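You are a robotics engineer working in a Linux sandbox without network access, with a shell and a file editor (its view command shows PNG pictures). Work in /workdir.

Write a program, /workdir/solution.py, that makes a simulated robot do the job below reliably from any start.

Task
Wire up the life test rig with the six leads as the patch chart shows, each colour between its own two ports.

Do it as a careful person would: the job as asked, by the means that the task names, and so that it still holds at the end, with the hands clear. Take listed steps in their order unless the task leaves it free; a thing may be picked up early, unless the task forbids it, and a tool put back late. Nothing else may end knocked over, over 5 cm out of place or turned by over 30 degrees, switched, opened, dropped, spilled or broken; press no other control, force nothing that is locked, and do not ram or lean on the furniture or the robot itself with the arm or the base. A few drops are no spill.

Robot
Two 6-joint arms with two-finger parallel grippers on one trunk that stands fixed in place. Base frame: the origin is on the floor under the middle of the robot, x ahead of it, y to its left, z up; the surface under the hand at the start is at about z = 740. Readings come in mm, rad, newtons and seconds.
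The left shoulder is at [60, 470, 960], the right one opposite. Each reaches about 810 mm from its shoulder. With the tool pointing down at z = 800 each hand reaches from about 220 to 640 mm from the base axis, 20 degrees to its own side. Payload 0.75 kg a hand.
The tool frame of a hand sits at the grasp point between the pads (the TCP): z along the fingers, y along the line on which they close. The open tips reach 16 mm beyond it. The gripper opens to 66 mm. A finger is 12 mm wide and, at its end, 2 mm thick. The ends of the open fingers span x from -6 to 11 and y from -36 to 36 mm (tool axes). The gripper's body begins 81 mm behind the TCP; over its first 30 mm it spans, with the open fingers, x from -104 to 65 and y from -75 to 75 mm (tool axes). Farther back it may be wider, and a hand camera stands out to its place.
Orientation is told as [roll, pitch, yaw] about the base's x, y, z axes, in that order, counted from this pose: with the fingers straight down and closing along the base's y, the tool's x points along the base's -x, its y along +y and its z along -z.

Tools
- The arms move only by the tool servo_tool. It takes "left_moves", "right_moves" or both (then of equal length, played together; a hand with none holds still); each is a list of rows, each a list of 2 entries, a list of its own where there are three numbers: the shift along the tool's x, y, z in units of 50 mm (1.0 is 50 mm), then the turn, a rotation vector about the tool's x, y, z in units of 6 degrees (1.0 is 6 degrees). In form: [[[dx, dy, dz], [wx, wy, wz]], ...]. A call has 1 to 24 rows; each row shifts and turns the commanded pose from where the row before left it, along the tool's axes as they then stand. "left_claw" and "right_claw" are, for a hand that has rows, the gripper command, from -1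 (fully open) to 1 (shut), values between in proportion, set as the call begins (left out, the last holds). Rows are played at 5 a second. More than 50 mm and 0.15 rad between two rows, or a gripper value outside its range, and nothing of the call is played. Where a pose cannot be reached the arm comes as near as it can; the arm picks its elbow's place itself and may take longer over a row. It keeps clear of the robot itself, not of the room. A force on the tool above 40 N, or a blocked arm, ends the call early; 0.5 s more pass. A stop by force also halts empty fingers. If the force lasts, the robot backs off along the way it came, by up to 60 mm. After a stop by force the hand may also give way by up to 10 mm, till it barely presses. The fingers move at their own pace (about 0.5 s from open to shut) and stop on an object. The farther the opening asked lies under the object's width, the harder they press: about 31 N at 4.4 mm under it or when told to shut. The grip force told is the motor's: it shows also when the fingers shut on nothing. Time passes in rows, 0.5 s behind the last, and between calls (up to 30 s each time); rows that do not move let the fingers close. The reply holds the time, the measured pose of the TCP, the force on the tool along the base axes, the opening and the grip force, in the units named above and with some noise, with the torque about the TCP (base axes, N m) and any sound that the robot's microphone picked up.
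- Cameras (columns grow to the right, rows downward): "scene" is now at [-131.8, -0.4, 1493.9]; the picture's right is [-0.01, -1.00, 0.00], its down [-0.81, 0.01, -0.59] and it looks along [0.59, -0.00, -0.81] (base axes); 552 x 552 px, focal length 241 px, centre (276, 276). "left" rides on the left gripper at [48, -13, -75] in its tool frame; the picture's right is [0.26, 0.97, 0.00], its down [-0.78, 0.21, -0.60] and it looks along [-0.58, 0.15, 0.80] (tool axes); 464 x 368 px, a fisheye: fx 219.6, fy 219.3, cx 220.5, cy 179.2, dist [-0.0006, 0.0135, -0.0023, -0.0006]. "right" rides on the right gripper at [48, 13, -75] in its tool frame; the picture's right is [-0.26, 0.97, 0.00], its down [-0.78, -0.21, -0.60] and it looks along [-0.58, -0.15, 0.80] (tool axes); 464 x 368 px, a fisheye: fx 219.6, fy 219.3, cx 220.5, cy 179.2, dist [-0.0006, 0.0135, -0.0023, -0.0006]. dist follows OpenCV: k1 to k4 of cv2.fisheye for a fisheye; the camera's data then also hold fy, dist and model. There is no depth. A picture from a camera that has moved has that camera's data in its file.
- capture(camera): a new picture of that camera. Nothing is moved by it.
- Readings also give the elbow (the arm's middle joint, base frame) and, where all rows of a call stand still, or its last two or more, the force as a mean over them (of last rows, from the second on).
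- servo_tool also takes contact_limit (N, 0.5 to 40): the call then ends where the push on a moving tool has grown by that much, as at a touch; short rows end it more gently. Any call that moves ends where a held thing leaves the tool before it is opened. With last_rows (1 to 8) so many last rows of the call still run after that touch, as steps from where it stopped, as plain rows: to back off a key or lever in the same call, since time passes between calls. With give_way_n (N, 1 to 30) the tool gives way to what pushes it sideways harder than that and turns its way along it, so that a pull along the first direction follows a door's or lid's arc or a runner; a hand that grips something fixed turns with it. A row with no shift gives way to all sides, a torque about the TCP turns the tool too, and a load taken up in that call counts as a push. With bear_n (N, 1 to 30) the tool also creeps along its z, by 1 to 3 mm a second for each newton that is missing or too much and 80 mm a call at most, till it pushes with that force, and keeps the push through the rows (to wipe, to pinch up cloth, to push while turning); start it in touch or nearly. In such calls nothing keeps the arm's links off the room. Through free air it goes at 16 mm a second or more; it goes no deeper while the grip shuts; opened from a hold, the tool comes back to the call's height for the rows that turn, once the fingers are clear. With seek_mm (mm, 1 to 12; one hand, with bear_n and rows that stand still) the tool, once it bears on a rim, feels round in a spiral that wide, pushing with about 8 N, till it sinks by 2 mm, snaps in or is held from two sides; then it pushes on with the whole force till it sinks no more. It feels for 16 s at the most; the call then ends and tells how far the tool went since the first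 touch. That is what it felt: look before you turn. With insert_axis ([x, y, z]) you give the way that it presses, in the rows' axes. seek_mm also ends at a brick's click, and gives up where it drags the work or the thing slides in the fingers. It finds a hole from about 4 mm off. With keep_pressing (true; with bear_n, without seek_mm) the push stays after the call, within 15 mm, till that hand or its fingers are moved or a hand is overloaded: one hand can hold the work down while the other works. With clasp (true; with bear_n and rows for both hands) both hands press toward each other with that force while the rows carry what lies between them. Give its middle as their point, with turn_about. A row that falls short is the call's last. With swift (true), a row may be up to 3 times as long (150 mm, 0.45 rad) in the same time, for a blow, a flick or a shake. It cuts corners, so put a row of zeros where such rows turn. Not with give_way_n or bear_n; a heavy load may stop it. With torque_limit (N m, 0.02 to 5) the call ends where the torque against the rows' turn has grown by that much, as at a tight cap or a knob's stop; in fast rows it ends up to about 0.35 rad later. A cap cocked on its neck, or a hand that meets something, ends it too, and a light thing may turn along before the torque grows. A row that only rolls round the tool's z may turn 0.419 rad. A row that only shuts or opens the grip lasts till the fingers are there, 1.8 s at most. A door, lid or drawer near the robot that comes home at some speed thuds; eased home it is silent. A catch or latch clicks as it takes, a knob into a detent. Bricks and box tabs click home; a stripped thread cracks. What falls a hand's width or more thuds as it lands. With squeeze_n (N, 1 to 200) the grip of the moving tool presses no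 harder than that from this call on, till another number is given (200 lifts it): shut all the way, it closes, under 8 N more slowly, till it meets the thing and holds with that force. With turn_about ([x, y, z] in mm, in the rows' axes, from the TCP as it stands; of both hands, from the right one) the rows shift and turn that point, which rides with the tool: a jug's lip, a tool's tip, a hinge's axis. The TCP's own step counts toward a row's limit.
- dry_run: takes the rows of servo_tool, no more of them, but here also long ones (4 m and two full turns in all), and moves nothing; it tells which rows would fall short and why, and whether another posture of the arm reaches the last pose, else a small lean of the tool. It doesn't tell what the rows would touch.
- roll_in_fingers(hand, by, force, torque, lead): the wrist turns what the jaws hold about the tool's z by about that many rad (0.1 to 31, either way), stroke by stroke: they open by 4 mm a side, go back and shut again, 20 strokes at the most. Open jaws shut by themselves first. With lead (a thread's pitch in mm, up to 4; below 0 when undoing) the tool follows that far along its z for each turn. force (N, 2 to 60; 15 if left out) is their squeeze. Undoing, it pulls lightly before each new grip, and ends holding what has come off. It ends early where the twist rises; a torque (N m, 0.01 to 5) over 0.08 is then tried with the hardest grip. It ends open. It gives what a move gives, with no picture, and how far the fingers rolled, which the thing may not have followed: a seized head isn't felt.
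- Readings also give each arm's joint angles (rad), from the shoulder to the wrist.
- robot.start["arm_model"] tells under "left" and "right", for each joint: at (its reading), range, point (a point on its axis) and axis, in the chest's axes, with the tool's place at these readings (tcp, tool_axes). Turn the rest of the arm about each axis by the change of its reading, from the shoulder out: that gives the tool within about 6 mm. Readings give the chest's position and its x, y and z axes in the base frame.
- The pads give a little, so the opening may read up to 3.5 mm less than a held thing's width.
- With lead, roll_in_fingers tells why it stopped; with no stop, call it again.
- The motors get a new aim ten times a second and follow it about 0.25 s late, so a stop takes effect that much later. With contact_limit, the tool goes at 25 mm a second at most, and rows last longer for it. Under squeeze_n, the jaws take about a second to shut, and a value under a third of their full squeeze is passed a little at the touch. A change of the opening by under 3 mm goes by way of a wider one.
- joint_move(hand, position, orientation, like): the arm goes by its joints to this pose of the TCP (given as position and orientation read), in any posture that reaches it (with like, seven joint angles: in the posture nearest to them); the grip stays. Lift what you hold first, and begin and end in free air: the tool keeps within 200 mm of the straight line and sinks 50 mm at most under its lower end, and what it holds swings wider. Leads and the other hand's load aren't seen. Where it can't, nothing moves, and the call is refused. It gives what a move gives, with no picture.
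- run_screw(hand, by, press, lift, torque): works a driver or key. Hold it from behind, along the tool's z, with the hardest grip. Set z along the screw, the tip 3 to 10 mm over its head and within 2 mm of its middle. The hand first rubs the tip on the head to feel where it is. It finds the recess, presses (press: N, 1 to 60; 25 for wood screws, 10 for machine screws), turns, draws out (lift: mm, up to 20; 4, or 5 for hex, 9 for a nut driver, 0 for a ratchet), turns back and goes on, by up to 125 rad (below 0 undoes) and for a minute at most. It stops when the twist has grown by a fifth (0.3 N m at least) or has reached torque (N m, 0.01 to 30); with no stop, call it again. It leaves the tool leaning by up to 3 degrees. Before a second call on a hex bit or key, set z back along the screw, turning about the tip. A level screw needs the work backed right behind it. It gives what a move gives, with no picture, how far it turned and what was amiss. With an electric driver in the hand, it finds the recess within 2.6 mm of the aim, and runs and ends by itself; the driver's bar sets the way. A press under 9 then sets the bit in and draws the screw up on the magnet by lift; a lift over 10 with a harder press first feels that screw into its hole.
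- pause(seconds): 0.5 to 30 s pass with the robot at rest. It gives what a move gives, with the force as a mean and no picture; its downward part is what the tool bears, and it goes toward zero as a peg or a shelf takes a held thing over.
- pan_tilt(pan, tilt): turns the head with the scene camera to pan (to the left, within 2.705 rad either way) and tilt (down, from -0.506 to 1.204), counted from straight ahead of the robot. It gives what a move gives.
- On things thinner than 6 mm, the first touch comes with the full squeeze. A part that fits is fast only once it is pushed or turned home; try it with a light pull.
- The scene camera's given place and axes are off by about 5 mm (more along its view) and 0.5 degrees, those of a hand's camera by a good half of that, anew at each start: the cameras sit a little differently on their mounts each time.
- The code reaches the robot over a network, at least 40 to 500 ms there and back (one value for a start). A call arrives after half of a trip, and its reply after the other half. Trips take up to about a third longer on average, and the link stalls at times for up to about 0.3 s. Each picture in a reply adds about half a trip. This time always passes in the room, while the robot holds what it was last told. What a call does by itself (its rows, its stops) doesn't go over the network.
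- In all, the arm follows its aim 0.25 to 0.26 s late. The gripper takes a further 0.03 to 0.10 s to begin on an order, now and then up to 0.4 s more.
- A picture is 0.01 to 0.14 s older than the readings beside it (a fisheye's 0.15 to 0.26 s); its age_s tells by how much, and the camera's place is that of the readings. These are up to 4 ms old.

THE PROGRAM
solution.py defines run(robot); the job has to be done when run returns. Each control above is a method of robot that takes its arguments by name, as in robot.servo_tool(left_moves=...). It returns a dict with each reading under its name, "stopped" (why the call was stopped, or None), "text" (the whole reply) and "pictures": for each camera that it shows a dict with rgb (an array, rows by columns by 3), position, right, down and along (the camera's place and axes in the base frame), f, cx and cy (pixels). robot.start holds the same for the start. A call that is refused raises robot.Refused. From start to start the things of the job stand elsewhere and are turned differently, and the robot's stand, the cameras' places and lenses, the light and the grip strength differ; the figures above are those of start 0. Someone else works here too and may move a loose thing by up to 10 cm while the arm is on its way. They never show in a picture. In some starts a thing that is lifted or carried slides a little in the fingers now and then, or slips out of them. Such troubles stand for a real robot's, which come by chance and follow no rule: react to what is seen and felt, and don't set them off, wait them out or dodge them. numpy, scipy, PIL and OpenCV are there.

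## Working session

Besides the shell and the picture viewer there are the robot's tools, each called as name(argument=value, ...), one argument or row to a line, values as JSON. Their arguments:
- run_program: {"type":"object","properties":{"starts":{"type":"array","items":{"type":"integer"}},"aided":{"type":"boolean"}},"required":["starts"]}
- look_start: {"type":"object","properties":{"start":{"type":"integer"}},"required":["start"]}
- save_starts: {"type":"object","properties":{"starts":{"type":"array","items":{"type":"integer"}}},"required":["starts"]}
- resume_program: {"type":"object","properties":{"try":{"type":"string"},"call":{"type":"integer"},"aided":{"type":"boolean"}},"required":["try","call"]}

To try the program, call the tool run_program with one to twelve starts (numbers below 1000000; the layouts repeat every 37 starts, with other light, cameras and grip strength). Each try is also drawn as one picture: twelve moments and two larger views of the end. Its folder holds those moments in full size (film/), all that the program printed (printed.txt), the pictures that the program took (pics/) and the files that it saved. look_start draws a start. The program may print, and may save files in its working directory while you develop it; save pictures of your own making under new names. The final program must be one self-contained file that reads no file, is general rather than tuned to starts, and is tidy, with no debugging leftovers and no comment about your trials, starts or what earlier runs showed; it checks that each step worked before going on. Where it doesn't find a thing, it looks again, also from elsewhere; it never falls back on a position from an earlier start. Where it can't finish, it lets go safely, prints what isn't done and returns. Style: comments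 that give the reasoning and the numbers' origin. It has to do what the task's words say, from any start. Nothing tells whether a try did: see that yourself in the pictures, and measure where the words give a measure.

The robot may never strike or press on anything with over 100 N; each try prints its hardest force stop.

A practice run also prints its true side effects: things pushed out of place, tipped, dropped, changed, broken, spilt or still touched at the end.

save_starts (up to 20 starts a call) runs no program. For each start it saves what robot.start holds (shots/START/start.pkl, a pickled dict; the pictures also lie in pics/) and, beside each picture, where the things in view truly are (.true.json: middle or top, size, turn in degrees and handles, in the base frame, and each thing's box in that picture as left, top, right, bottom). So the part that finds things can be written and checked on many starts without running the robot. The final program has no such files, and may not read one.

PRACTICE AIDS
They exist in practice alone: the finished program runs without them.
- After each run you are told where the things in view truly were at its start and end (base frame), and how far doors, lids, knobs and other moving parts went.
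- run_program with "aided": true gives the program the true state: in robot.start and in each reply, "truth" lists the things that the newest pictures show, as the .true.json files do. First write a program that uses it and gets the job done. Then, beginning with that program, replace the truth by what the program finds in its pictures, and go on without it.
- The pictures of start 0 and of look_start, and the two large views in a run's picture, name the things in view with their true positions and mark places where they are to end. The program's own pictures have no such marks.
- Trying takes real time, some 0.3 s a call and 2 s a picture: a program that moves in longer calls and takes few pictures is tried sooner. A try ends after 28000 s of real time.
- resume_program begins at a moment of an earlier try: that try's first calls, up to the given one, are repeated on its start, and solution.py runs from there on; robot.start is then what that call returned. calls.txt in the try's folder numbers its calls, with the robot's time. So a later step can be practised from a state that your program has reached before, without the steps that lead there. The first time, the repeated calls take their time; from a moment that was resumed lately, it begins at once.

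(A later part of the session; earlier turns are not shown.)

```bash
cd /workdir && cut -c1-200 solution.py | sed -n 1900,2253p | awk '{ if ($0 ~ /^ *"?[A-Za-z0-9+\/=]{60,}/) print substr($0,1,30) "..."; else print }'
```

```text
    @staticmethod
    def neighbours(ground, plug):
        """How far from a plug's left and right side the next plug begins, and whether anything at all lies within the jaws."""
        across, gaps, crowded = np.arange(8, 28.0), [], False
        for side in (1, -1):
            beside = plug.place + corners((-14, -8, -2, 4), side * across, (0,)) @ rot_z(plug.angle).T
            taken = ground.clutter(beside, 0.8).reshape(4, -1)
            # What is 7 mm wide is no cable.
            wide = np.lib.stride_tricks.sliding_window_view(np.sort(taken, axis=0)[-2] > 0.5, 7).all(1)
            gaps.append(across[wide.argmax()] - THICK / 2 if wide.any() else np.inf)
            crowded |= taken[:, 2:7].max() > 0.5
        return np.array(gaps), crowded

    def reach_down(self, grasp, plug, earlier):
        """Set the fingertips down on either side of a plug, each in the middle of the room that it has there;
        where a finger hides that room, the gaps seen `earlier` count. Gives the plug as last seen, the
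        fingertips' height, and whether something else lies between them."""
        arm, doubted = grasp.arm, self.shunning(plug.place) > 1
        # The fingers come down to about 1.7 mm sideways, and a narrow gap may take several tries.
        dithers = [0, 1.5, -1.5, 0.5]
        for _ in range(6):
            # The camera looks along one finger, which hides a side of the plug unless the jaws open wider.
            roomy = self.bench.clearance(arm, *grasp.pose(plug.place, plug.angle, HOVER - 15), grasp.jaws + 16) > 5
            self.cell.travel(arm, grasp.joints(plug, HOVER), opening=grasp.jaws + 16 * int(roomy))
            ground = Ground(arm.look(), plug.place, (22, 22), self.bench.solids + [Fingers(arm)])
            seen = [match for match in ground.plugs(plug.colour, plug) if match.score > 0.52]
            # Glare can hide a plug from so close; if it was found here twice, the fingers will tell.
            if not seen and not doubted:
                raise Trouble("the plug is gone")
            before, plug = plug, min(seen or [plug], key=lambda other: norm(other.place - plug.place))
            if not grasp.possible(self.bench, [plug.place], [plug.angle], 0, -3)[0]:
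                raise Trouble("the plug lies otherwise than it seemed")
            if norm(plug.place - before.place) > 12 or abs(wrap(plug.angle - before.angle)) > 0.25:
                earlier = np.inf
                continue
            gaps, crowded = self.neighbours(ground, plug)
            left, right = np.clip(np.where(np.isinf(gaps), earlier, gaps) / 2 - 0.7, 0.3, (JAWS - THICK) / 2)
            aim = plug.shifted(0, (left - right) / 2 + dithers.pop(0))
            height = self.touch_down(grasp, aim, grasp.jaws if grasp.skew else THICK + left + right)
            # The bench's height is known to 3 mm; a cable is 4 mm thick, and another plug 13.
            if height < 8.5:
                return plug, height, crowded
            arm.move(grasp.joints(aim, HOVER), step=15)
            if not dithers:
                break
        raise Trouble("the fingers do not get down beside the plug")

    def pick(self, grasp, plug, ground):
        """Take a plug that was seen on this ground. Gives the grip, or None if it will do for carrying only."""
        arm = grasp.arm
        self.shunned.append((plug.place, grasp))
        plug, height, crowded = self.reach_down(grasp, plug, self.neighbours(ground, plug)[0])
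        arm.play([arm.aim], opening=0)
        # The pads give by 1 mm on a plug. On its edge it is 4 mm wider, and so it is with a cable beside
        # it; that is left lying if the fingers close higher up.
        wide = arm.reading("opening") >= 14
        if wide and crowded:
            arm.play([arm.aim], opening=grasp.jaws)
            arm.move(grasp.joints(plug, 14), step=15)
            arm.move(grasp.joints(plug, height + 5), step=5)
            arm.play([arm.aim], opening=0)
        width, grip = arm.reading("opening"), grasp.grip(plug, *arm.pose(), wide)
        if not 10 < width < 18.5:
            arm.play([arm.aim], opening=grasp.jaws)
            arm.move(grasp.joints(plug, HOVER), step=15)
            raise Trouble(f"the fingers closed to {width} mm, not on a plug")
        if width >= 14 and crowded and self.sockets(plug.colour, True):
            # The cable beside it may be a finished lead's. Held lightly, that slips out before it drags its box.
            arm.play([arm.aim] * 4, opening=0, squeeze_n=3)
        self.shunned.pop()
        self.cell.held = grasp.closed()
        self.cell.travel(arm, grasp.joints(plug, HOVER))
        if not grasp.for_plugging or height > 5 or wide and crowded:
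            return None
        grip.take(arm.look(), *arm.pose())
        grip.on_edge = arm.reading("opening") >= 14
        grip.measure((5, 3.5), 0.45, 14)
        return grip

    def hang(self, place, goal):
        """Hold the lead up so that its second plug hangs 6 cm over a place. The cable keeps some of every bend
        and twist, so the tail points down as far as it can without a turn on the way to the joint angles `goal`.
        Gives the bench as the head camera then sees it."""
        grasp = self.cell.held
        arm, out = grasp.arm, unit((place - grasp.arm.shoulder) * [1, 1, 0])
        *angles, astray = np.array(list(itertools.product(bearing(out) + np.arange(-1.5, 1.6, 0.3), np.pi - np.arange(0.5, 1.6, 0.2),
                                                          np.arange(-3, 3.1, 0.25), (-120, -80, -40, 0, 40, 80)))).T
        axes = Rotation.from_euler("ZYZ", np.transpose(angles)).as_matrix()
        tail = -axes @ grasp.axes[0]
        level, rise = tail * [1, 1, 0], 1 + tail[:, 2:]
        # The stiff cable bows out from the tail, the wider and the longer the more that points up.
        tcp = place * [1, 1, 0] + astray[:, None] * out - 35 * rise * unit(level) - 15 * level + (TABLE + LEAD_LENGTH + 55 - 45 * rise) * UP
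        q, reached = arm.joints_for(tcp, axes, SPARE / 2)
        reached &= (norm((tcp - HAND * axes[..., 2] - arm.shoulder)[:, :2], axis=1) > 130) & (q[:, 4] > 0.5)
        twist = np.arccos(np.clip(axes[..., 1] @ arm.pose(goal)[1][:, 1], -1, 1))
        cost = np.arccos(np.clip(-tail[:, 2], -1, 1)) ** 2 + 3 * twist ** 2 + 0.15 * np.sum((q - goal) ** 2, 1) + (astray / 25) ** 2
        if not reached.any():
            raise Trouble("the lead cannot be lifted here")
        best = np.where(reached, cost, np.inf).argmin()
        self.cell.travel(arm, q[best])
        return self.whole(self.cell.head_picture())

    def burdened(self, colour, before, after):
        """Whether another lead has come along with the hanging one, from one picture to the next."""
        below = np.linspace(TABLE * UP, (TABLE + 250) * UP, 8) + self.cell.held.arm.pose()[0] * [1, 1, 0]
        near = norm(after.grid[:, :, None] - after.view.on_level(after.view.pixels(below), TABLE), axis=-1).min(-1) < 130
        # The hand itself is black.
        others = {s.colour for s in self.bench.sockets if not s.filled} - {colour, "black"}
        new = [after.evidence[other] - 1.5 * cv2.dilate(before.evidence[other], np.ones((7, 7))) for other in others]
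        area = max([np.sum(near & (image > 0.3)) for image in new], default=0) * after.step ** 2
        # A lead covers 2500 mm^2 or more of the picture; moving shadows and glints make up to 250.
        return area > 400

    def shake(self, goal):
        """Leads that lay woven wind round each other when one is lifted. Over an open place, let them sink on
        to the bench and jerk the held one up: each jerk strips the other some way down. Gives the last picture."""
        arm, floor = self.cell.held.arm, self.floor()
        room = np.min([self.room(floor), floor[..., 0] - self.cell.front, WIDTH + 50 - np.abs(floor[..., 1] - self.middle)], axis=0)
        cost = 0.3 * np.abs(norm((floor - arm.shoulder)[..., :2], axis=-1) - 380) - np.minimum(room, 170)
        self.hang(floor.reshape(-1, 3)[cost.argmin()], goal)
        tcp = arm.pose()[0]
        way = [arm.passing(arm.q, tcp + height * UP) for height in JERK]
        way = [arm.aim + q - arm.q for q in way if q is not None]
        if way and self.cell.room(arm, way, 16) > 20:
            arm.play(way * 6 + way[-1:] * 3, swift=True)
        return self.whole(self.cell.head_picture())

    def lifting_place(self, start):
        """Over which place to lift a lead that is held at `start`. Its second plug is dragged there and could
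        hook on a box, so a lead that was laid out past one is lifted from beyond it, as far as the arm reaches."""
        trail = np.linspace(max(self.ends + [start], key=lambda end: norm(end - start)), start, 20)
        blocked, near = self.room(trail) < 25, norm((trail - self.cell.held.arm.shoulder)[:, :2], axis=1) < 580
        return trail[max(blocked.argmax() - 1, near.argmax())] if blocked.any() and near.any() else start

    def paying_out(self, colour, start, landing, end, goal):
        """Lift the whole lead where it lies and carry it over a landing place. Gives the way on to above
        `end`, along which the second plug touches down and the cable is laid out."""
        way, last = unit((end - landing) * [1, 1, 0]), norm((end - landing)[:2])
        start, self.ends = self.lifting_place(start), []
        before = self.hang(start, goal)
        for left in reversed(range(6)):
            after = self.hang(landing - 25 * way, goal)
            if not left or not self.burdened(colour, before, after):
                break
            before = self.shake(goal)
        tcp, self.ends = self.cell.held.arm.pose()[0], [landing, end]
        bow, taut = (tcp - landing + 25 * way) * [1, 1, 0], tcp[2] - TABLE - 70
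        lengths = np.linspace(25, last, 4)[:, None]
        heights = np.minimum(np.sqrt(np.maximum(taut ** 2 - lengths ** 2, 0)) - 25, LEAD_LENGTH + 80 - lengths)
        return list(landing + lengths * way + bow * (1 - lengths / last) + UP * np.maximum(heights, CRUISE - TABLE))

    @staticmethod
    def arch(anchor, places):
        """These places, raised on to an arch over the lead's seated plug. Carried along it, the
        cable is lifted clear and cannot catch on the boxes or the other plugs."""
        heights = np.sqrt(np.maximum(TETHER ** 2 - norm((places - anchor.place)[:, :2], axis=1) ** 2, 0))
        return list(places * [1, 1, 0] + UP * np.maximum(anchor.place[2] + BODY + heights, CRUISE)[:, None])

    def overhead(self, anchor, end):
        """The way along that arch to above `end`, if a box lies between."""
        places = np.linspace(self.cell.held.arm.pose()[0], end, 6)[1:]
        return self.arch(anchor, places) if self.room(places).min() < 20 else []

    def lay(self, laid):
        grasp = self.cell.held
        arm, anchors, start = grasp.arm, self.sockets(laid.colour, True), grasp.arm.pose()[0]
        again = any(norm((place - start)[:2]) < 100 for place in self.tried)
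        self.tried.append(laid.place)
        if anchors and again:
            # The plug has not stayed as it was laid; its cable may have caught round a corner.
            ends = np.array([start, laid.place, laid.place]) - anchors[0].place
            via = self.arch(anchors[0], anchors[0].place + ends * [[0.7], [0.3], [0.7]])
        elif anchors:
            via = self.overhead(anchors[0], laid.place)[:-1]
        else:
            via = self.paying_out(laid.colour, start, laid.twin, laid.shifted(-STRAIGHT, 0).place, grasp.joints(laid, HOVER))
        # Coming in along the pin draws the cable straight, so that it does not turn the plug afterwards.
        behind = laid.shifted(-45, 0)
        first = behind if grasp.possible(self.bench, [behind.place], [behind.angle], room=12)[0] else laid
        self.cell.travel(arm, grasp.joints(first, HOVER), via=via)
        self.touch_down(grasp, laid)
        arm.play([arm.aim], opening=JAWS, squeeze_n=200)
        self.cell.held = None
        arm.move(grasp.joints(laid, HOVER), step=15)

    def lay_ready(self, colour, taker):
        """Lay the held plug where the taker can grip it afresh. Gives where to look for it."""
        grasp = self.cell.held
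        laid = self.staging(Plug(colour, grasp.arm.pose()[0], 0.0), {grasp: 0}, taker)[2]
        if not laid:
            raise Trouble("no room to lay the plug")
        self.lay(laid)
        return laid.place, [taker, grasp.arm]

    def let_go(self, colour):
        """Free the hand after trouble. Gives where to look for the plug, if it was laid down in good order."""
        for _ in range(2):
            if self.cell.held and self.cell.held.arm.reading("opening") > 8:
                try:
                    return self.lay_ready(colour, self.cell.held.arm)
                except Trouble as trouble:
                    print(f"{colour} lead: {trouble}")
        if self.cell.held:
            arm, self.cell.held = self.cell.held.arm, None
            arm.play([arm.rest()], opening=JAWS, squeeze_n=200)
        return None

    # ---- the whole ----

    def advance(self, colour, hint):
        """Plug in one plug of a lead, or lay it ready. Gives where to look next, if that is known."""
        for plugs, ground in self.search(colour, hint):
            (socket, taker), *later = self.course(colour)
            plan = self.plan(plugs, ground, taker)
            if plan:
                break
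        else:
            raise Trouble("no plug to be had")
        plug, grasp, laid, by_twin = plan
        grip = self.pick(grasp, plug, ground)
        if laid:
            self.lay(laid)
            return laid.twin if by_twin else laid.place, [taker, grasp.arm]
        if not grip:
            return self.lay_ready(colour, taker)
        insertion = Insertion(self.cell, taker, socket, grip)
        if later:
            place, landing = self.landing_for_port(colour, taker, plug.place, socket, later[0][1])
            via, hint = self.paying_out(colour, plug.place, landing, socket.place, insertion.posture), (place, [later[0][1], taker])
        else:
            via, hint = self.overhead(self.sockets(colour, True)[0], socket.place), None
        insertion.approach(via)
        insertion.run()
        return hint

    def wire(self, colour):
        hint, troubles = None, 0
        self.shunned, self.tried, self.ends = [], [], []
        for _ in range(12):
            if not self.sockets(colour, False) or troubles > 4:
                return
            try:
                hint = self.advance(colour, hint)
            except Trouble as trouble:
                print(f"{colour} lead: {trouble}")
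                troubles += 1
                hint = self.let_go(colour)

    def work(self):
        """Wire all leads. One that gives trouble waits till the others are out of its way."""
        for _ in range(3):
            for colour in self.order():
                self.wire(colour)
            with contextlib.suppress(Trouble):
                self.cell.overview()
                if all(socket.filled for socket in self.bench.sockets):
                    return


# ---------------------------------------------------------------------------
# The three boxes: depth, width and height, the ports' pitch and the x of their
# row, as measured in pictures of the hand cameras. The print on each panel is
# traced from such pictures too, and kept as a PNG of one bit.
# ---------------------------------------------------------------------------
BOXES = [
    ("sample", (96.3, 219.5, 45.1), 43.33, -10.93, ("EARTH", "FEED", "A", "B", "C"), """
        iVBORw0KGgoAAAANSUhEUg...
        8iUjyWnS8wP2tRXmfOTh+9...
        F86oszwE3Ef70Ky27+tjcc...
        8tiWaXEOMxajUhOOcRleHl...
        s/sZHcFannDVhKvChHRG6c...
        dLh2TaU4bTaXy25uF7Tl4T...
        wm9htZ0PHOpyaBzn3W+afc...
        77hQhp8mfboBfx3kgxtko4...
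        LOcYmLIhkNtWWXa3J1k1zR...
        rkU4Dg1s4XDqGlZIhoGrk6...
        A+EI92m4/3M3/6xj5oG4O8...
        CnTkRGFuRI1Swzj8RowpIy...
        XuwywMa7gAIbA/REt8uA/w...
        yq1AxzG4HoVgzCm4rl7j7K...
        +X2GW7Su5h+MK9Y4tbrauH...
        V0s3ds9xejzyyx2zwRVbFM...
        HjO7uPdiXOtw1Q0cj3B6jf...
        a7q2czgznVY4+MOdXBB/hf...
        7iQkhOshbngepwKudUPVdV...
        C2fr2M0FFzuMRbj54kFEOI...
        sIrG392AOL/8jR3/nX28jj...
        +XURK9nCcYBzW6tdkYcNnB...
        u3YGa8NGGX5h8pyPLZxexM...
    ("battery", (94.7, 147.5, 60.1), 45.45, -10.89, ("EARTH", "POS", "NEG"), """
        iVBORw0KGgoAAAANSUhEUg...
        WzMY7NYbdH+tGT3iT7FYlM...
        jaxYOzwhts2MH1NmjbG5qM...
        YFl1mLqLrFnFjt+yRrjCGM...
        Aj0MP74XL7Dwh4xWHlmWWO...
        ySw7vVsumk/BIN5myQ1rfJ...
        OdiS23nI+AssXaKiHcvluf...
        oDstCDyx5nw4xvwQ3/vWOB...
        ZWg1iXjZINZ+FM7nAZCDz2...
        k+mu/rD5yfvQ9vTpu6o/BH...
        jfvUKFIBQr0Ac7VxnxoFsX...
        7j1nyZdYPbOY9cVZd9r95x...
        5Nb7OXfeZxK6fvin+uFLG6...
        gSJR+DXGdUcs7djMGmJ8nz...
        5dK7TR9Dh9kZM9VgWoCBcm...
        FTZJKI4sbJB/HVkTsYYQ/t...
        q1QHWAPZapXlYzYGLFcHY8...
        nx/6R9ZHYIHlbFlugUFPrK...
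        DMANGWDNf4xVlkgscBEd2r...
        rI8b/5UI3Y617FmH3DDgNB...
        dFjn7WM+PTB4Bd7jWyF7mO...
        ZnnZnBsmsXSJfbMvxBxBid...
        9V8uLesMKjfAhAAAAABJRU5ErkJggg=="""),
    ("counter", (91.7, 178.0, 60.0), 42.21, -8.80, ("COM", "1", "2", "3"), """
        iVBORw0KGgoAAAANSUhEUg...
        HklpPFp9pKj17GaTvG+hnZ...
        ni86QG+MA0pvyKNrhN6mN6...
        YYsnMkRjHt1Tm9bTQS29bx...
        pKn30b5DFU8lEdQkwt2c0b...
        MzLfEPZajOJaFqDpjy5wCq...
        a3T7Wp4ZI9q133i0ugN6oO...
        0SNCjwgd2hBf0ceS5klGyr...
        9ge4U9d9cnFuxKk/V8Ps4o...
        dmWsFydYBSe/nb9ZHBUsAc...
        61sKaininapbgfSnD/Tv1y...
        WCwWi8VisVgsFovFYrFYLJ...
        0AHQ2KSnucNvCS24gdsDgr...
        FIMoMT3YQElIKUebNFohio...
        uaLnGtXj6H+oK7jHDuwe0F...
        Qy0SZoNLDRA5WAza9NjTiC...
        0SLvqTuGht6aKZ63z6kG5y...
        X3jMuK5VMNsNelyUgQ+Lq0...
        mw6h3UClorL+eVq30QO8IQ...
        7voEuvV46mWbAjQasZFoVO...
        LuhP0z5aJ+ZwM20IoVUJus...
        /kG8ogCNmlTf3m/R3htyPd...
        u7d4vKGbm1sj6rY6g/1EZf...
        i8W6vP4GH9OSWOdAy+kAAAAASUVORK5CYII="""),
]


def run(robot):
    cell = Cell(Link(robot), [Box(*figures) for figures in BOXES])
    try:
        cell.prepare()
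    except Trouble as trouble:
        print(f"not done: no lead is wired, since {trouble}")
        return
    Job(cell).work()
    for socket in cell.bench.sockets:
        if not socket.filled:
            print(f"not done: {socket}")
    print(f"{cell.link.seated} of {len(cell.bench.sockets)} plugs have snapped in")
```

```bash
cd /workdir && cp solution.py sol_057.py && rm -rf src_057 && cp -r src src_057
```

```text
(no output)
```

run_program(
  starts=[363,262,263,265,268,270,274,275,277,279,283,284],
)

```text
start 363: the program ran to its end; ended at 2027 s after 1098 calls; force stops 0; side effects: none; picture: runs/057_start363/film.png
truly, at the start (base frame, mm): red lead middle [324.0, 286.0, 743.0]; red plug middle [210.0, 320.0, 746.0], turned -114.0 degrees; red plug middle [194.0, 286.0, 746.0], turned -114.0 degrees; green lead middle [456.0, -423.0, 743.0]; green plug middle [329.0, -411.0, 746.0], turned -87.0 degrees; green plug middle [331.0, -449.0, 746.0], turned -87.0 degrees; black lead middle [537.0, -326.0, 743.0]; black plug middle [430.0, -255.0, 746.0], turned -115.0 degrees; black plug middle [414.0, -290.0, 746.0], turned -115.0 degrees; yellow lead middle [509.0, 387.0, 743.0]; yellow plug middle [381.0, 395.0, 746.0], turned -85.0 degrees; yellow plug middle [384.0, 357.0, 746.0], turned -85.0 degrees; blue lead middle [514.0, 232.0, 742.0]; blue plug middle [395.0, 256.0, 746.0], turned -103.0 degrees; blue plug middle [386.0, 219.0, 746.0], turned -103.0 degrees; white lead middle [364.0, -294.0, 743.0]
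truly, at the end (base frame, mm): red lead middle [386.0, 106.0, 812.0]; red plug middle [453.0, 82.0, 813.0], turned -92.0 degrees; red plug middle [304.0, 19.0, 798.0], turned 12.0 degrees; green lead middle [375.0, 96.0, 821.0]; green plug middle [451.0, 126.0, 813.0], turned -92.0 degrees; green plug middle [306.0, 62.0, 798.0], turned 66.0 degrees; black lead middle [467.0, 96.0, 820.0]; black plug middle [416.0, 170.0, 772.0], turned 93.0 degrees; black plug middle [454.0, 36.0, 813.0], turned -89.0 degrees; yellow lead middle [388.0, -112.0, 816.0]; yellow plug middle [443.0, -139.0, 813.0], turned 125.0 degrees; yellow plug middle [302.0, -24.0, 798.0], turned 71.0 degrees; blue lead middle [410.0, -105.0, 833.0]; blue plug middle [300.0, -67.0, 798.0], turned -111.0 degrees; blue plug middle [439.0, -181.0, 813.0], turned 180.0 degrees; white lead middle [401.0, -170.0, 817.0]
black lead: no plug to be had
black lead: no plug to be had
black lead: no plug to be had
black lead: no plug to be had
black lead: no plug to be had
yellow lead: the plug has pivoted in the fingers
yellow lead: the plug lies otherwise than it seemed
black lead: the plug lies otherwise than it seemed
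black lead: the fingers closed to 19.5 mm, not on a plug
black lead: the plug lies otherwise than it seemed
black lead: the fingers closed to 9.4 mm, not on a plug
black lead: the fingers closed to 7.5 mm, not on a plug
black lead: the plug lies otherwise than it seemed
black lead: the plug lies otherwise than it seemed
black lead: the plug lies otherwise than it seemed
black lead: the plug lies otherwise than it seemed
black lead: the plug lies otherwise than it seemed
not done: black lead in counter COM
11 of 12 plugs have snapped in

start 262: the program ran to its end; ended at 1339 s after 917 calls; force stops 0; side effects: none; picture: runs/057_start262/film.png
truly, at the start (base frame, mm): red lead middle [584.0, 478.0, 744.0]; red plug middle [466.0, 420.0, 746.0], turned -54.0 degrees; red plug middle [496.0, 392.0, 746.0], turned -62.0 degrees; green lead middle [461.0, -328.0, 743.0]; green plug middle [331.0, -328.0, 746.0], turned -74.0 degrees; green plug middle [341.0, -364.0, 746.0], turned -74.0 degrees; black lead middle [500.0, -192.0, 748.0]; black plug middle [400.0, -114.0, 746.0], turned -120.0 degrees; black plug middle [381.0, -146.0, 746.0], turned -120.0 degrees; yellow lead middle [597.0, 471.0, 744.0]; yellow plug middle [484.0, 533.0, 746.0], turned -115.0 degrees; yellow plug middle [473.0, 498.0, 747.0], turned -110.0 degrees; blue lead middle [407.0, 350.0, 743.0]; blue plug middle [277.0, 352.0, 746.0], turned -74.0 degrees; blue plug middle [288.0, 315.0, 746.0], turned -74.0 degrees; white lead middle [616.0, -171.0, 743.0]
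truly, at the end (base frame, mm): red lead middle [502.0, 184.0, 812.0]; red plug middle [414.0, 98.0, 798.0], turned 4.0 degrees; green lead middle [511.0, 109.0, 840.0]; green plug middle [412.0, 141.0, 798.0], turned -86.0 degrees; black lead middle [617.0, 87.0, 831.0]; black plug middle [554.0, 20.0, 813.0], turned 173.0 degrees; black plug middle [553.0, 125.0, 813.0], turned -85.0 degrees; yellow lead middle [508.0, -43.0, 835.0]; yellow plug middle [417.0, 55.0, 798.0], turned 10.0 degrees; yellow plug middle [562.0, -64.0, 813.0], turned 12.0 degrees; blue lead middle [511.0, -3.0, 848.0]; blue plug middle [420.0, 13.0, 798.0], turned -174.0 degrees; blue plug middle [565.0, -106.0, 813.0], turned -19.0 degrees; white lead middle [501.0, -76.0, 803.0]; white plug middle [423.0, -30.0, 798.0], turned 93.0 degrees; white plug middle [558.0, -22.0, 813.0], turned -82.0 degrees
12 of 12 plugs have snapped in

start 263: the program ran to its end; ended at 1864 s after 1177 calls; force stops 5, the hardest at 45 N; side effects: none; picture: runs/057_start263/film.png
truly, at the start (base frame, mm): red lead middle [377.0, 360.0, 743.0]; red plug middle [249.0, 349.0, 746.0], turned -76.0 degrees; red plug middle [258.0, 312.0, 746.0], turned -76.0 degrees; green lead middle [407.0, -409.0, 743.0]; green plug middle [283.0, -380.0, 746.0], turned -95.0 degrees; green plug middle [280.0, -418.0, 746.0], turned -95.0 degrees; black lead middle [370.0, -126.0, 743.0]; black plug middle [248.0, -111.0, 746.0], turned -53.0 degrees; black plug middle [271.0, -141.0, 746.0], turned -53.0 degrees; yellow lead middle [358.0, 492.0, 743.0]; yellow plug middle [230.0, 488.0, 746.0], turned -80.0 degrees; yellow plug middle [237.0, 450.0, 746.0], turned -80.0 degrees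; blue lead middle [549.0, 244.0, 743.0]; blue plug middle [425.0, 276.0, 746.0], turned -96.0 degrees; blue plug middle [421.0, 239.0, 746.0], turned -96.0 degrees; white lead middle [451.0, -323.0, 743.0]
truly, at the end (base frame, mm): red lead middle [450.0, 134.0, 813.0]; red plug middle [353.0, 59.0, 798.0], turned -174.0 degrees; red plug middle [503.0, 111.0, 813.0], turned -86.0 degrees; green lead middle [434.0, 153.0, 808.0]; green plug middle [350.0, 102.0, 798.0], turned 88.0 degrees; green plug middle [492.0, 155.0, 813.0], turned 99.0 degrees; black lead middle [553.0, 8.0, 808.0]; black plug middle [493.0, -17.0, 813.0], turned 170.0 degrees; yellow lead middle [432.0, -93.0, 836.0]; yellow plug middle [356.0, 17.0, 798.0], turned -177.0 degrees; yellow plug middle [493.0, -101.0, 813.0], turned -88.0 degrees; blue lead middle [429.0, -131.0, 801.0]; blue plug middle [493.0, -143.0, 813.0], turned -92.0 degrees; blue plug middle [359.0, -27.0, 798.0], turned 1.0 degrees; white lead middle [408.0, -126.0, 795.0]; white plug middle [361.0, -69.0, 802.0], turned 19.0 degrees
black lead: the plug sits askew in the fingers
yellow lead: stopped in row 11 (right hand): the force on the tool passed its limit at 40 N (the readings are from after the stop); the commanded pose is now the measured one
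yellow lead: stopped in row 15 (right hand): the force on the tool passed its limit at 40 N (the readings are from after the stop); the commanded pose is now the measured one
yellow lead: stopped in row 14 (right hand): the force on the tool passed its limit at 40 N (the readings are from after the stop); the commanded pose is now the measured one
yellow lead: the plug is gone
yellow lead: the fingers closed to 0.3 mm, not on a plug
yellow lead: the plug lies otherwise than it seemed
yellow lead: the plug is gone
white lead: no plug to be had
white lead: no plug to be had
white lead: the plug is gone
white lead: the fingers closed to 2.2 mm, not on a plug
white lead: the fingers closed to 0.0 mm, not on a plug
white lead: no plug to be had
white lead: no plug to be had
white lead: no plug to be had
white lead: no plug to be had
white lead: no plug to be had
not done: white lead in sample C
11 of 12 plugs have snapped in

start 265: the program ran to its end; ended at 1183 s after 802 calls; force stops 0; side effects: none; picture: runs/057_start265/film.png
truly, at the start (base frame, mm): red lead middle [445.0, 419.0, 743.0]; red plug middle [334.0, 482.0, 746.0], turned -111.0 degrees; red plug middle [320.0, 447.0, 746.0], turned -111.0 degrees; green lead middle [423.0, -289.0, 743.0]; green plug middle [320.0, -213.0, 746.0], turned -118.0 degrees; green plug middle [302.0, -247.0, 746.0], turned -118.0 degrees; black lead middle [480.0, -75.0, 743.0]; black plug middle [354.0, -56.0, 746.0], turned -61.0 degrees; black plug middle [373.0, -89.0, 746.0], turned -61.0 degrees; yellow lead middle [571.0, 519.0, 743.0]; yellow plug middle [452.0, 568.0, 746.0], turned -104.0 degrees; yellow plug middle [443.0, 531.0, 746.0], turned -104.0 degrees; blue lead middle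 [499.0, 339.0, 743.0]; blue plug middle [375.0, 369.0, 746.0], turned -95.0 degrees; blue plug middle [372.0, 331.0, 746.0], turned -95.0 degrees; white lead middle [573.0, -190.0, 743.0]
truly, at the end (base frame, mm): red lead middle [495.0, 162.0, 831.0]; red plug middle [411.0, 193.0, 798.0], turned -1.0 degrees; green lead middle [507.0, 171.0, 853.0]; green plug middle [411.0, 236.0, 798.0], turned 1.0 degrees; black lead middle [611.0, 123.0, 814.0]; black plug middle [551.0, 80.0, 813.0], turned 83.0 degrees; black plug middle [562.0, 163.0, 813.0], turned -86.0 degrees; yellow lead middle [500.0, 116.0, 821.0]; yellow plug middle [412.0, 150.0, 798.0], turned 34.0 degrees; yellow plug middle [545.0, -3.0, 813.0], turned -67.0 degrees; blue lead middle [487.0, 6.0, 814.0]; blue plug middle [543.0, -45.0, 813.0], turned -87.0 degrees; blue plug middle [412.0, 107.0, 799.0], turned 25.0 degrees; white lead middle [506.0, 46.0, 828.0]; white plug middle [412.0, 64.0, 799.0], turned 12.0 degrees; white plug middle [548.0, 38.0, 814.0], turned -70.0 degrees
12 of 12 plugs have snapped in

start 268: the program ran to its end; ended at 1210 s after 850 calls; force stops 0; side effects: none; picture: runs/057_start268/film.png
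truly, at the start (base frame, mm): red lead middle [378.0, 381.0, 743.0]; red plug middle [265.0, 417.0, 746.0], turned -117.0 degrees; red plug middle [248.0, 383.0, 746.0], turned -117.0 degrees; green lead middle [568.0, -310.0, 743.0]; green plug middle [440.0, -318.0, 746.0], turned -77.0 degrees; green plug middle [448.0, -356.0, 746.0], turned -77.0 degrees; black lead middle [437.0, -166.0, 743.0]; black plug middle [335.0, -92.0, 746.0], turned -123.0 degrees; black plug middle [314.0, -124.0, 746.0], turned -123.0 degrees; yellow lead middle [405.0, 520.0, 743.0]; yellow plug middle [277.0, 534.0, 746.0], turned -88.0 degrees; yellow plug middle [278.0, 496.0, 746.0], turned -88.0 degrees; blue lead middle [457.0, 338.0, 743.0]; blue plug middle [330.0, 352.0, 746.0], turned -88.0 degrees; blue plug middle [331.0, 314.0, 746.0], turned -88.0 degrees; white lead middle [589.0, -242.0, 743.0]
truly, at the end (base frame, mm): red lead middle [449.0, 214.0, 811.0]; red plug middle [375.0, 154.0, 798.0], turned -92.0 degrees; red plug middle [507.0, 198.0, 813.0], turned 96.0 degrees; green lead middle [444.0, 173.0, 831.0]; green plug middle [375.0, 197.0, 798.0], turned 92.0 degrees; green plug middle [507.0, 243.0, 814.0], turned -176.0 degrees; black lead middle [554.0, 85.0, 808.0]; black plug middle [509.0, 46.0, 813.0], turned 88.0 degrees; yellow lead middle [448.0, 58.0, 805.0]; yellow plug middle [374.0, 111.0, 798.0], turned 109.0 degrees; yellow plug middle [506.0, -38.0, 814.0], turned -178.0 degrees; blue lead middle [442.0, -38.0, 821.0]; blue plug middle [374.0, 68.0, 798.0], turned 95.0 degrees; blue plug middle [505.0, -80.0, 813.0], turned -76.0 degrees; white lead middle [444.0, 61.0, 814.0]; white plug middle [374.0, 25.0, 799.0], turned 91.0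 degrees
blue lead: the plug sits askew in the fingers
12 of 12 plugs have snapped in

start 270: the program ran to its end; ended at 1767 s after 1175 calls; force stops 4, the hardest at 48 N; side effects: none; picture: runs/057_start270/film.png
truly, at the start (base frame, mm): red lead middle [362.0, 303.0, 743.0]; red plug middle [257.0, 377.0, 746.0], turned -117.0 degrees; red plug middle [240.0, 343.0, 746.0], turned -117.0 degrees; green lead middle [359.0, -186.0, 743.0]; green plug middle [236.0, -223.0, 746.0], turned -65.0 degrees; green plug middle [252.0, -257.0, 746.0], turned -65.0 degrees; black lead middle [391.0, -81.0, 743.0]; black plug middle [282.0, -124.0, 746.0], turned -59.0 degrees; black plug middle [301.0, -157.0, 746.0], turned -59.0 degrees; yellow lead middle [366.0, 580.0, 743.0]; yellow plug middle [256.0, 515.0, 746.0], turned -51.0 degrees; yellow plug middle [280.0, 485.0, 746.0], turned -51.0 degrees; blue lead middle [397.0, 252.0, 744.0]; blue plug middle [285.0, 255.0, 746.0], turned -110.0 degrees; blue plug middle [272.0, 219.0, 746.0], turned -110.0 degrees; white lead middle [454.0, -307.0, 743.0]
truly, at the end (base frame, mm): red lead middle [411.0, 415.0, 782.0]; red plug middle [461.0, 275.0, 817.0], turned -144.0 degrees; red plug middle [308.0, 487.0, 746.0], turned -152.0 degrees; green lead middle [298.0, -898.0, 745.0]; green plug middle [267.0, -682.0, 746.0], turned 10.0 degrees; green plug middle [379.0, -1100.0, 746.0], turned -166.0 degrees; black lead middle [473.0, 91.0, 836.0]; black plug middle [461.0, 229.0, 813.0], turned 1.0 degrees; black plug middle [493.0, 33.0, 813.0], turned 87.0 degrees; yellow lead middle [478.0, 65.0, 859.0]; yellow plug middle [492.0, -51.0, 813.0], turned -76.0 degrees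; blue lead middle [464.0, 16.0, 874.0]; white lead middle [491.0, -27.0, 836.0]; white plug middle [369.0, 22.0, 798.0], turned -88.0 degrees; bright switch middle [272.0, 645.0, 744.0], turned -96.0 degrees; bright switch middle [330.0, 682.0, 744.0], turned -92.0 degrees
white lead: the plug has pivoted in the fingers
red lead: the plug is gone
red lead: the plug lies otherwise than it seemed
red lead: the plug lies otherwise than it seemed
red lead: the plug sits askew in the fingers
red lead: the plug is gone
green lead: the plug slipped out of the fingers
green lead: no plug to be had
green lead: no plug to be had
green lead: no plug to be had
green lead: no plug to be had
red lead: the plug is gone
red lead: the plug lies otherwise than it seemed
red lead: the plug is gone
red lead: the plug is gone
red lead: the fingers closed to 0.3 mm, not on a plug
green lead: no plug to be had
green lead: no plug to be had
green lead: no plug to be had
green lead: no plug to be had
green lead: no plug to be had
red lead: the fingers closed to 2.2 mm, not on a plug
red lead: the fingers closed to 1.9 mm, not on a plug
red lead: the fingers closed to 2.0 mm, not on a plug
red lead: the fingers closed to 2.0 mm, not on a plug
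red lead: the plug is gone
green lead: no plug to be had
green lead: no plug to be had
green lead: no plug to be had
green lead: no plug to be had
green lead: no plug to be had
not done: green lead in sample EARTH
not done: red lead in sample FEED
not done: green lead in battery EARTH
9 of 12 plugs have snapped in

start 274: the program ran to its end; ended at 1380 s after 899 calls; force stops 0; side effects: none; picture: runs/057_start274/film.png
truly, at the start (base frame, mm): red lead middle [411.0, 365.0, 743.0]; red plug middle [283.0, 366.0, 746.0], turned -82.0 degrees; red plug middle [288.0, 328.0, 746.0], turned -82.0 degrees; green lead middle [441.0, -331.0, 743.0]; green plug middle [316.0, -304.0, 746.0], turned -93.0 degrees; green plug middle [314.0, -342.0, 746.0], turned -93.0 degrees; black lead middle [425.0, -86.0, 743.0]; black plug middle [296.0, -84.0, 746.0], turned -57.0 degrees; black plug middle [316.0, -116.0, 746.0], turned -57.0 degrees; yellow lead middle [439.0, 446.0, 743.0]; yellow plug middle [322.0, 499.0, 746.0], turned -105.0 degrees; yellow plug middle [312.0, 462.0, 746.0], turned -105.0 degrees; blue lead middle [406.0, 216.0, 743.0]; blue plug middle [285.0, 258.0, 746.0], turned -101.0 degrees; blue plug middle [278.0, 221.0, 746.0], turned -101.0 degrees; white lead middle [432.0, -199.0, 743.0]
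truly, at the end (base frame, mm): red lead middle [534.0, 158.0, 840.0]; red plug middle [422.0, 104.0, 798.0], turned -89.0 degrees; green lead middle [522.0, 108.0, 857.0]; green plug middle [421.0, 147.0, 798.0], turned -177.0 degrees; green plug middle [571.0, 185.0, 813.0], turned -175.0 degrees; black lead middle [617.0, 18.0, 819.0]; black plug middle [575.0, 95.0, 813.0], turned -90.0 degrees; black plug middle [552.0, -5.0, 814.0], turned 79.0 degrees; yellow lead middle [537.0, 20.0, 855.0]; yellow plug middle [424.0, 61.0, 798.0], turned -169.0 degrees; yellow plug middle [557.0, -89.0, 813.0], turned 89.0 degrees; blue lead middle [537.0, -7.0, 859.0]; blue plug middle [425.0, 18.0, 798.0], turned -173.0 degrees; blue plug middle [560.0, -131.0, 813.0], turned -23.0 degrees; white lead middle [529.0, -95.0, 833.0]; white plug middle [554.0, -47.0, 813.0], turned -85.0 degrees
12 of 12 plugs have snapped in

start 275: the program ran to its end; ended at 1172 s after 807 calls; force stops 0; side effects: none; picture: runs/057_start275/film.png
truly, at the start (base frame, mm): red lead middle [487.0, 424.0, 743.0]; red plug middle [367.0, 471.0, 746.0], turned -103.0 degrees; red plug middle [359.0, 434.0, 746.0], turned -103.0 degrees; green lead middle [564.0, -306.0, 743.0]; green plug middle [440.0, -273.0, 746.0], turned -96.0 degrees; green plug middle [436.0, -311.0, 746.0], turned -96.0 degrees; black lead middle [603.0, -116.0, 743.0]; black plug middle [504.0, -40.0, 746.0], turned -96.0 degrees; black plug middle [500.0, -77.0, 746.0], turned -96.0 degrees; yellow lead middle [571.0, 482.0, 743.0]; yellow plug middle [483.0, 575.0, 746.0], turned -128.0 degrees; yellow plug middle [460.0, 545.0, 746.0], turned -128.0 degrees; blue lead middle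 [518.0, 321.0, 743.0]; blue plug middle [395.0, 338.0, 746.0], turned -98.0 degrees; blue plug middle [390.0, 300.0, 746.0], turned -98.0 degrees; white lead middle [458.0, -171.0, 743.0]
truly, at the end (base frame, mm): red lead middle [565.0, 126.0, 848.0]; red plug middle [459.0, 142.0, 798.0], turned 86.0 degrees; red plug middle [591.0, 214.0, 813.0], turned -81.0 degrees; green lead middle [562.0, 166.0, 870.0]; green plug middle [461.0, 185.0, 798.0], turned 86.0 degrees; green plug middle [588.0, 258.0, 813.0], turned 120.0 degrees; black lead middle [634.0, 146.0, 840.0]; black plug middle [589.0, 69.0, 813.0], turned -179.0 degrees; black plug middle [594.0, 169.0, 813.0], turned -80.0 degrees; yellow lead middle [555.0, 15.0, 833.0]; yellow plug middle [456.0, 99.0, 798.0], turned 115.0 degrees; yellow plug middle [590.0, -15.0, 813.0], turned -21.0 degrees; blue lead middle [538.0, -37.0, 809.0]; blue plug middle [454.0, 56.0, 798.0], turned -170.0 degrees; blue plug middle [591.0, -57.0, 813.0], turned 92.0 degrees; white lead middle [559.0, -16.0, 822.0]
12 of 12 plugs have snapped in

start 277: the program ran to its end; ended at 1503 s after 832 calls; force stops 1, the hardest at 40 N; side effects: none; picture: runs/057_start277/film.png
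truly, at the start (base frame, mm): red lead middle [417.0, 313.0, 743.0]; red plug middle [296.0, 346.0, 746.0], turned -103.0 degrees; red plug middle [287.0, 309.0, 746.0], turned -103.0 degrees; green lead middle [498.0, -405.0, 743.0]; green plug middle [374.0, -426.0, 746.0], turned -72.0 degrees; green plug middle [383.0, -463.0, 746.0], turned -70.0 degrees; black lead middle [460.0, -227.0, 743.0]; black plug middle [333.0, -220.0, 746.0], turned -56.0 degrees; black plug middle [355.0, -252.0, 746.0], turned -56.0 degrees; yellow lead middle [493.0, 402.0, 743.0]; yellow plug middle [366.0, 416.0, 746.0], turned -88.0 degrees; yellow plug middle [367.0, 378.0, 746.0], turned -88.0 degrees; blue lead middle [559.0, 193.0, 743.0]; blue plug middle [460.0, 267.0, 746.0], turned -129.0 degrees; blue plug middle [436.0, 237.0, 746.0], turned -129.0 degrees; white lead middle [549.0, -330.0, 743.0]
truly, at the end (base frame, mm): red lead middle [510.0, 88.0, 810.0]; red plug middle [411.0, 21.0, 798.0], turned 175.0 degrees; red plug middle [563.0, 62.0, 813.0], turned -90.0 degrees; green lead middle [515.0, 116.0, 810.0]; green plug middle [412.0, 64.0, 798.0], turned 86.0 degrees; green plug middle [553.0, 106.0, 813.0], turned -171.0 degrees; black lead middle [623.0, -19.0, 824.0]; black plug middle [553.0, -67.0, 813.0], turned 158.0 degrees; black plug middle [572.0, 18.0, 813.0], turned -107.0 degrees; yellow lead middle [497.0, -57.0, 810.0]; yellow plug middle [561.0, -150.0, 813.0], turned -19.0 degrees; yellow plug middle [409.0, -22.0, 798.0], turned -3.0 degrees; blue lead middle [526.0, -69.0, 850.0]; blue plug middle [407.0, -65.0, 798.0], turned -93.0 degrees; blue plug middle [565.0, -192.0, 813.0], turned -25.0 degrees; white lead middle [518.0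, -163.0, 825.0]
black lead: the plug is gone
12 of 12 plugs have snapped in

start 279: the program ran to its end; ended at 1394 s after 827 calls; force stops 0; side effects: none; picture: runs/057_start279/film.png
truly, at the start (base frame, mm): red lead middle [493.0, 334.0, 743.0]; red plug middle [373.0, 380.0, 746.0], turned -103.0 degrees; red plug middle [365.0, 343.0, 746.0], turned -103.0 degrees; green lead middle [434.0, -255.0, 743.0]; green plug middle [310.0, -240.0, 746.0], turned -84.0 degrees; green plug middle [305.0, -279.0, 746.0], turned -92.0 degrees; black lead middle [492.0, -116.0, 792.0]; black plug middle [427.0, -162.0, 746.0], turned -50.0 degrees; black plug middle [451.0, -191.0, 746.0], turned -50.0 degrees; yellow lead middle [423.0, 490.0, 743.0]; yellow plug middle [297.0, 464.0, 746.0], turned -70.0 degrees; yellow plug middle [310.0, 428.0, 746.0], turned -70.0 degrees; blue lead middle [442.0, 228.0, 743.0]; blue plug middle [333.0, 281.0, 746.0], turned -107.0 degrees; blue plug middle [322.0, 244.0, 746.0], turned -107.0 degrees; white lead middle [532.0, -260.0, 743.0]
truly, at the end (base frame, mm): red lead middle [496.0, 76.0, 811.0]; red plug middle [560.0, 140.0, 813.0], turned -85.0 degrees; red plug middle [401.0, 81.0, 798.0], turned 175.0 degrees; green lead middle [498.0, 193.0, 811.0]; green plug middle [402.0, 124.0, 798.0], turned 87.0 degrees; black lead middle [600.0, 55.0, 812.0]; black plug middle [565.0, 95.0, 813.0], turned 2.0 degrees; black plug middle [538.0, -7.0, 813.0], turned -21.0 degrees; yellow lead middle [515.0, 10.0, 855.0]; yellow plug middle [540.0, -91.0, 814.0], turned -89.0 degrees; yellow plug middle [402.0, 38.0, 798.0], turned 5.0 degrees; blue lead middle [498.0, -72.0, 822.0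]; blue plug middle [401.0, -5.0, 798.0], turned -167.0 degrees; blue plug middle [542.0, -133.0, 813.0], turned 179.0 degrees; white lead middle [493.0, -40.0, 831.0]; white plug middle [401.0, -48.0, 798.0], turned 1.0 degrees
12 of 12 plugs have snapped in

start 283: the program ran to its end; ended at 1281 s after 838 calls; force stops 0; side effects: none; picture: runs/057_start283/film.png
truly, at the start (base frame, mm): red lead middle [418.0, 210.0, 743.0]; red plug middle [291.0, 219.0, 746.0], turned -83.0 degrees; red plug middle [295.0, 182.0, 746.0], turned -83.0 degrees; green lead middle [443.0, -461.0, 743.0]; green plug middle [321.0, -424.0, 746.0], turned -98.0 degrees; green plug middle [315.0, -462.0, 746.0], turned -98.0 degrees; black lead middle [415.0, -176.0, 743.0]; black plug middle [289.0, -174.0, 746.0], turned -82.0 degrees; black plug middle [294.0, -211.0, 746.0], turned -82.0 degrees; yellow lead middle [457.0, 384.0, 743.0]; yellow plug middle [345.0, 447.0, 746.0], turned -111.0 degrees; yellow plug middle [332.0, 411.0, 746.0], turned -111.0 degrees; blue lead middle [522.0, 215.0, 744.0]; blue plug middle [413.0, 227.0, 746.0], turned -116.0 degrees; blue plug middle [397.0, 193.0, 746.0], turned -116.0 degrees; white lead middle [453.0, -250.0, 743.0]
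truly, at the end (base frame, mm): red lead middle [494.0, 78.0, 803.0]; red plug middle [543.0, 90.0, 813.0], turned -96.0 degrees; red plug middle [409.0, 27.0, 798.0], turned -101.0 degrees; green lead middle [508.0, 48.0, 840.0]; green plug middle [547.0, 134.0, 813.0], turned -159.0 degrees; green plug middle [412.0, 70.0, 798.0], turned -5.0 degrees; black lead middle [604.0, -15.0, 821.0]; black plug middle [558.0, -43.0, 813.0], turned 73.0 degrees; black plug middle [538.0, 45.0, 813.0], turned -97.0 degrees; yellow lead middle [483.0, -118.0, 834.0]; yellow plug middle [406.0, -16.0, 798.0], turned 85.0 degrees; yellow plug middle [546.0, -126.0, 813.0], turned -93.0 degrees; blue lead middle [503.0, -152.0, 841.0]; blue plug middle [540.0, -168.0, 813.0], turned -99.0 degrees; blue plug middle [402.0, -58.0, 798.0], turned -5.0 degrees; white lead middle [504.0, -130.0, 830.0]
12 of 12 plugs have snapped in

start 284: the program ran to its end; ended at 1756 s after 902 calls; force stops 0; side effects: none; picture: runs/057_start284/film.png
truly, at the start (base frame, mm): red lead middle [338.0, 323.0, 743.0]; red plug middle [238.0, 280.0, 746.0], turned -87.0 degrees; red plug middle [240.0, 242.0, 746.0], turned -87.0 degrees; green lead middle [423.0, -463.0, 743.0]; green plug middle [330.0, -375.0, 746.0], turned -125.0 degrees; green plug middle [309.0, -406.0, 746.0], turned -125.0 degrees; black lead middle [496.0, -270.0, 743.0]; black plug middle [392.0, -196.0, 746.0], turned -116.0 degrees; black plug middle [374.0, -229.0, 746.0], turned -113.0 degrees; yellow lead middle [446.0, 548.0, 743.0]; yellow plug middle [330.0, 492.0, 746.0], turned -56.0 degrees; yellow plug middle [351.0, 461.0, 746.0], turned -55.0 degrees; blue lead middle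 [490.0, 297.0, 743.0]; blue plug middle [364.0, 321.0, 746.0], turned -92.0 degrees; blue plug middle [363.0, 283.0, 746.0], turned -92.0 degrees; white lead middle [551.0, -312.0, 743.0]
truly, at the end (base frame, mm): red lead middle [440.0, 130.0, 811.0]; red plug middle [360.0, 40.0, 798.0], turned -96.0 degrees; red plug middle [509.0, 112.0, 813.0], turned -91.0 degrees; green lead middle [450.0, 171.0, 815.0]; green plug middle [364.0, 82.0, 798.0], turned 172.0 degrees; black lead middle [544.0, -32.0, 843.0]; black plug middle [499.0, -26.0, 813.0], turned -102.0 degrees; black plug middle [507.0, 67.0, 813.0], turned 176.0 degrees; yellow lead middle [432.0, -102.0, 835.0]; yellow plug middle [355.0, -3.0, 798.0], turned 85.0 degrees; yellow plug middle [495.0, -110.0, 813.0], turned -81.0 degrees; blue lead middle [449.0, -56.0, 842.0]; blue plug middle [352.0, -46.0, 798.0], turned 86.0 degrees; blue plug middle [494.0, -152.0, 813.0], turned -91.0 degrees; white lead middle [453.0, -141.0, 821.0]; white plug middle [348.0, -89.0, 799.0], turned 175.0 degrees
white lead: the plug sits askew in the fingers
12 of 12 plugs have snapped in
```

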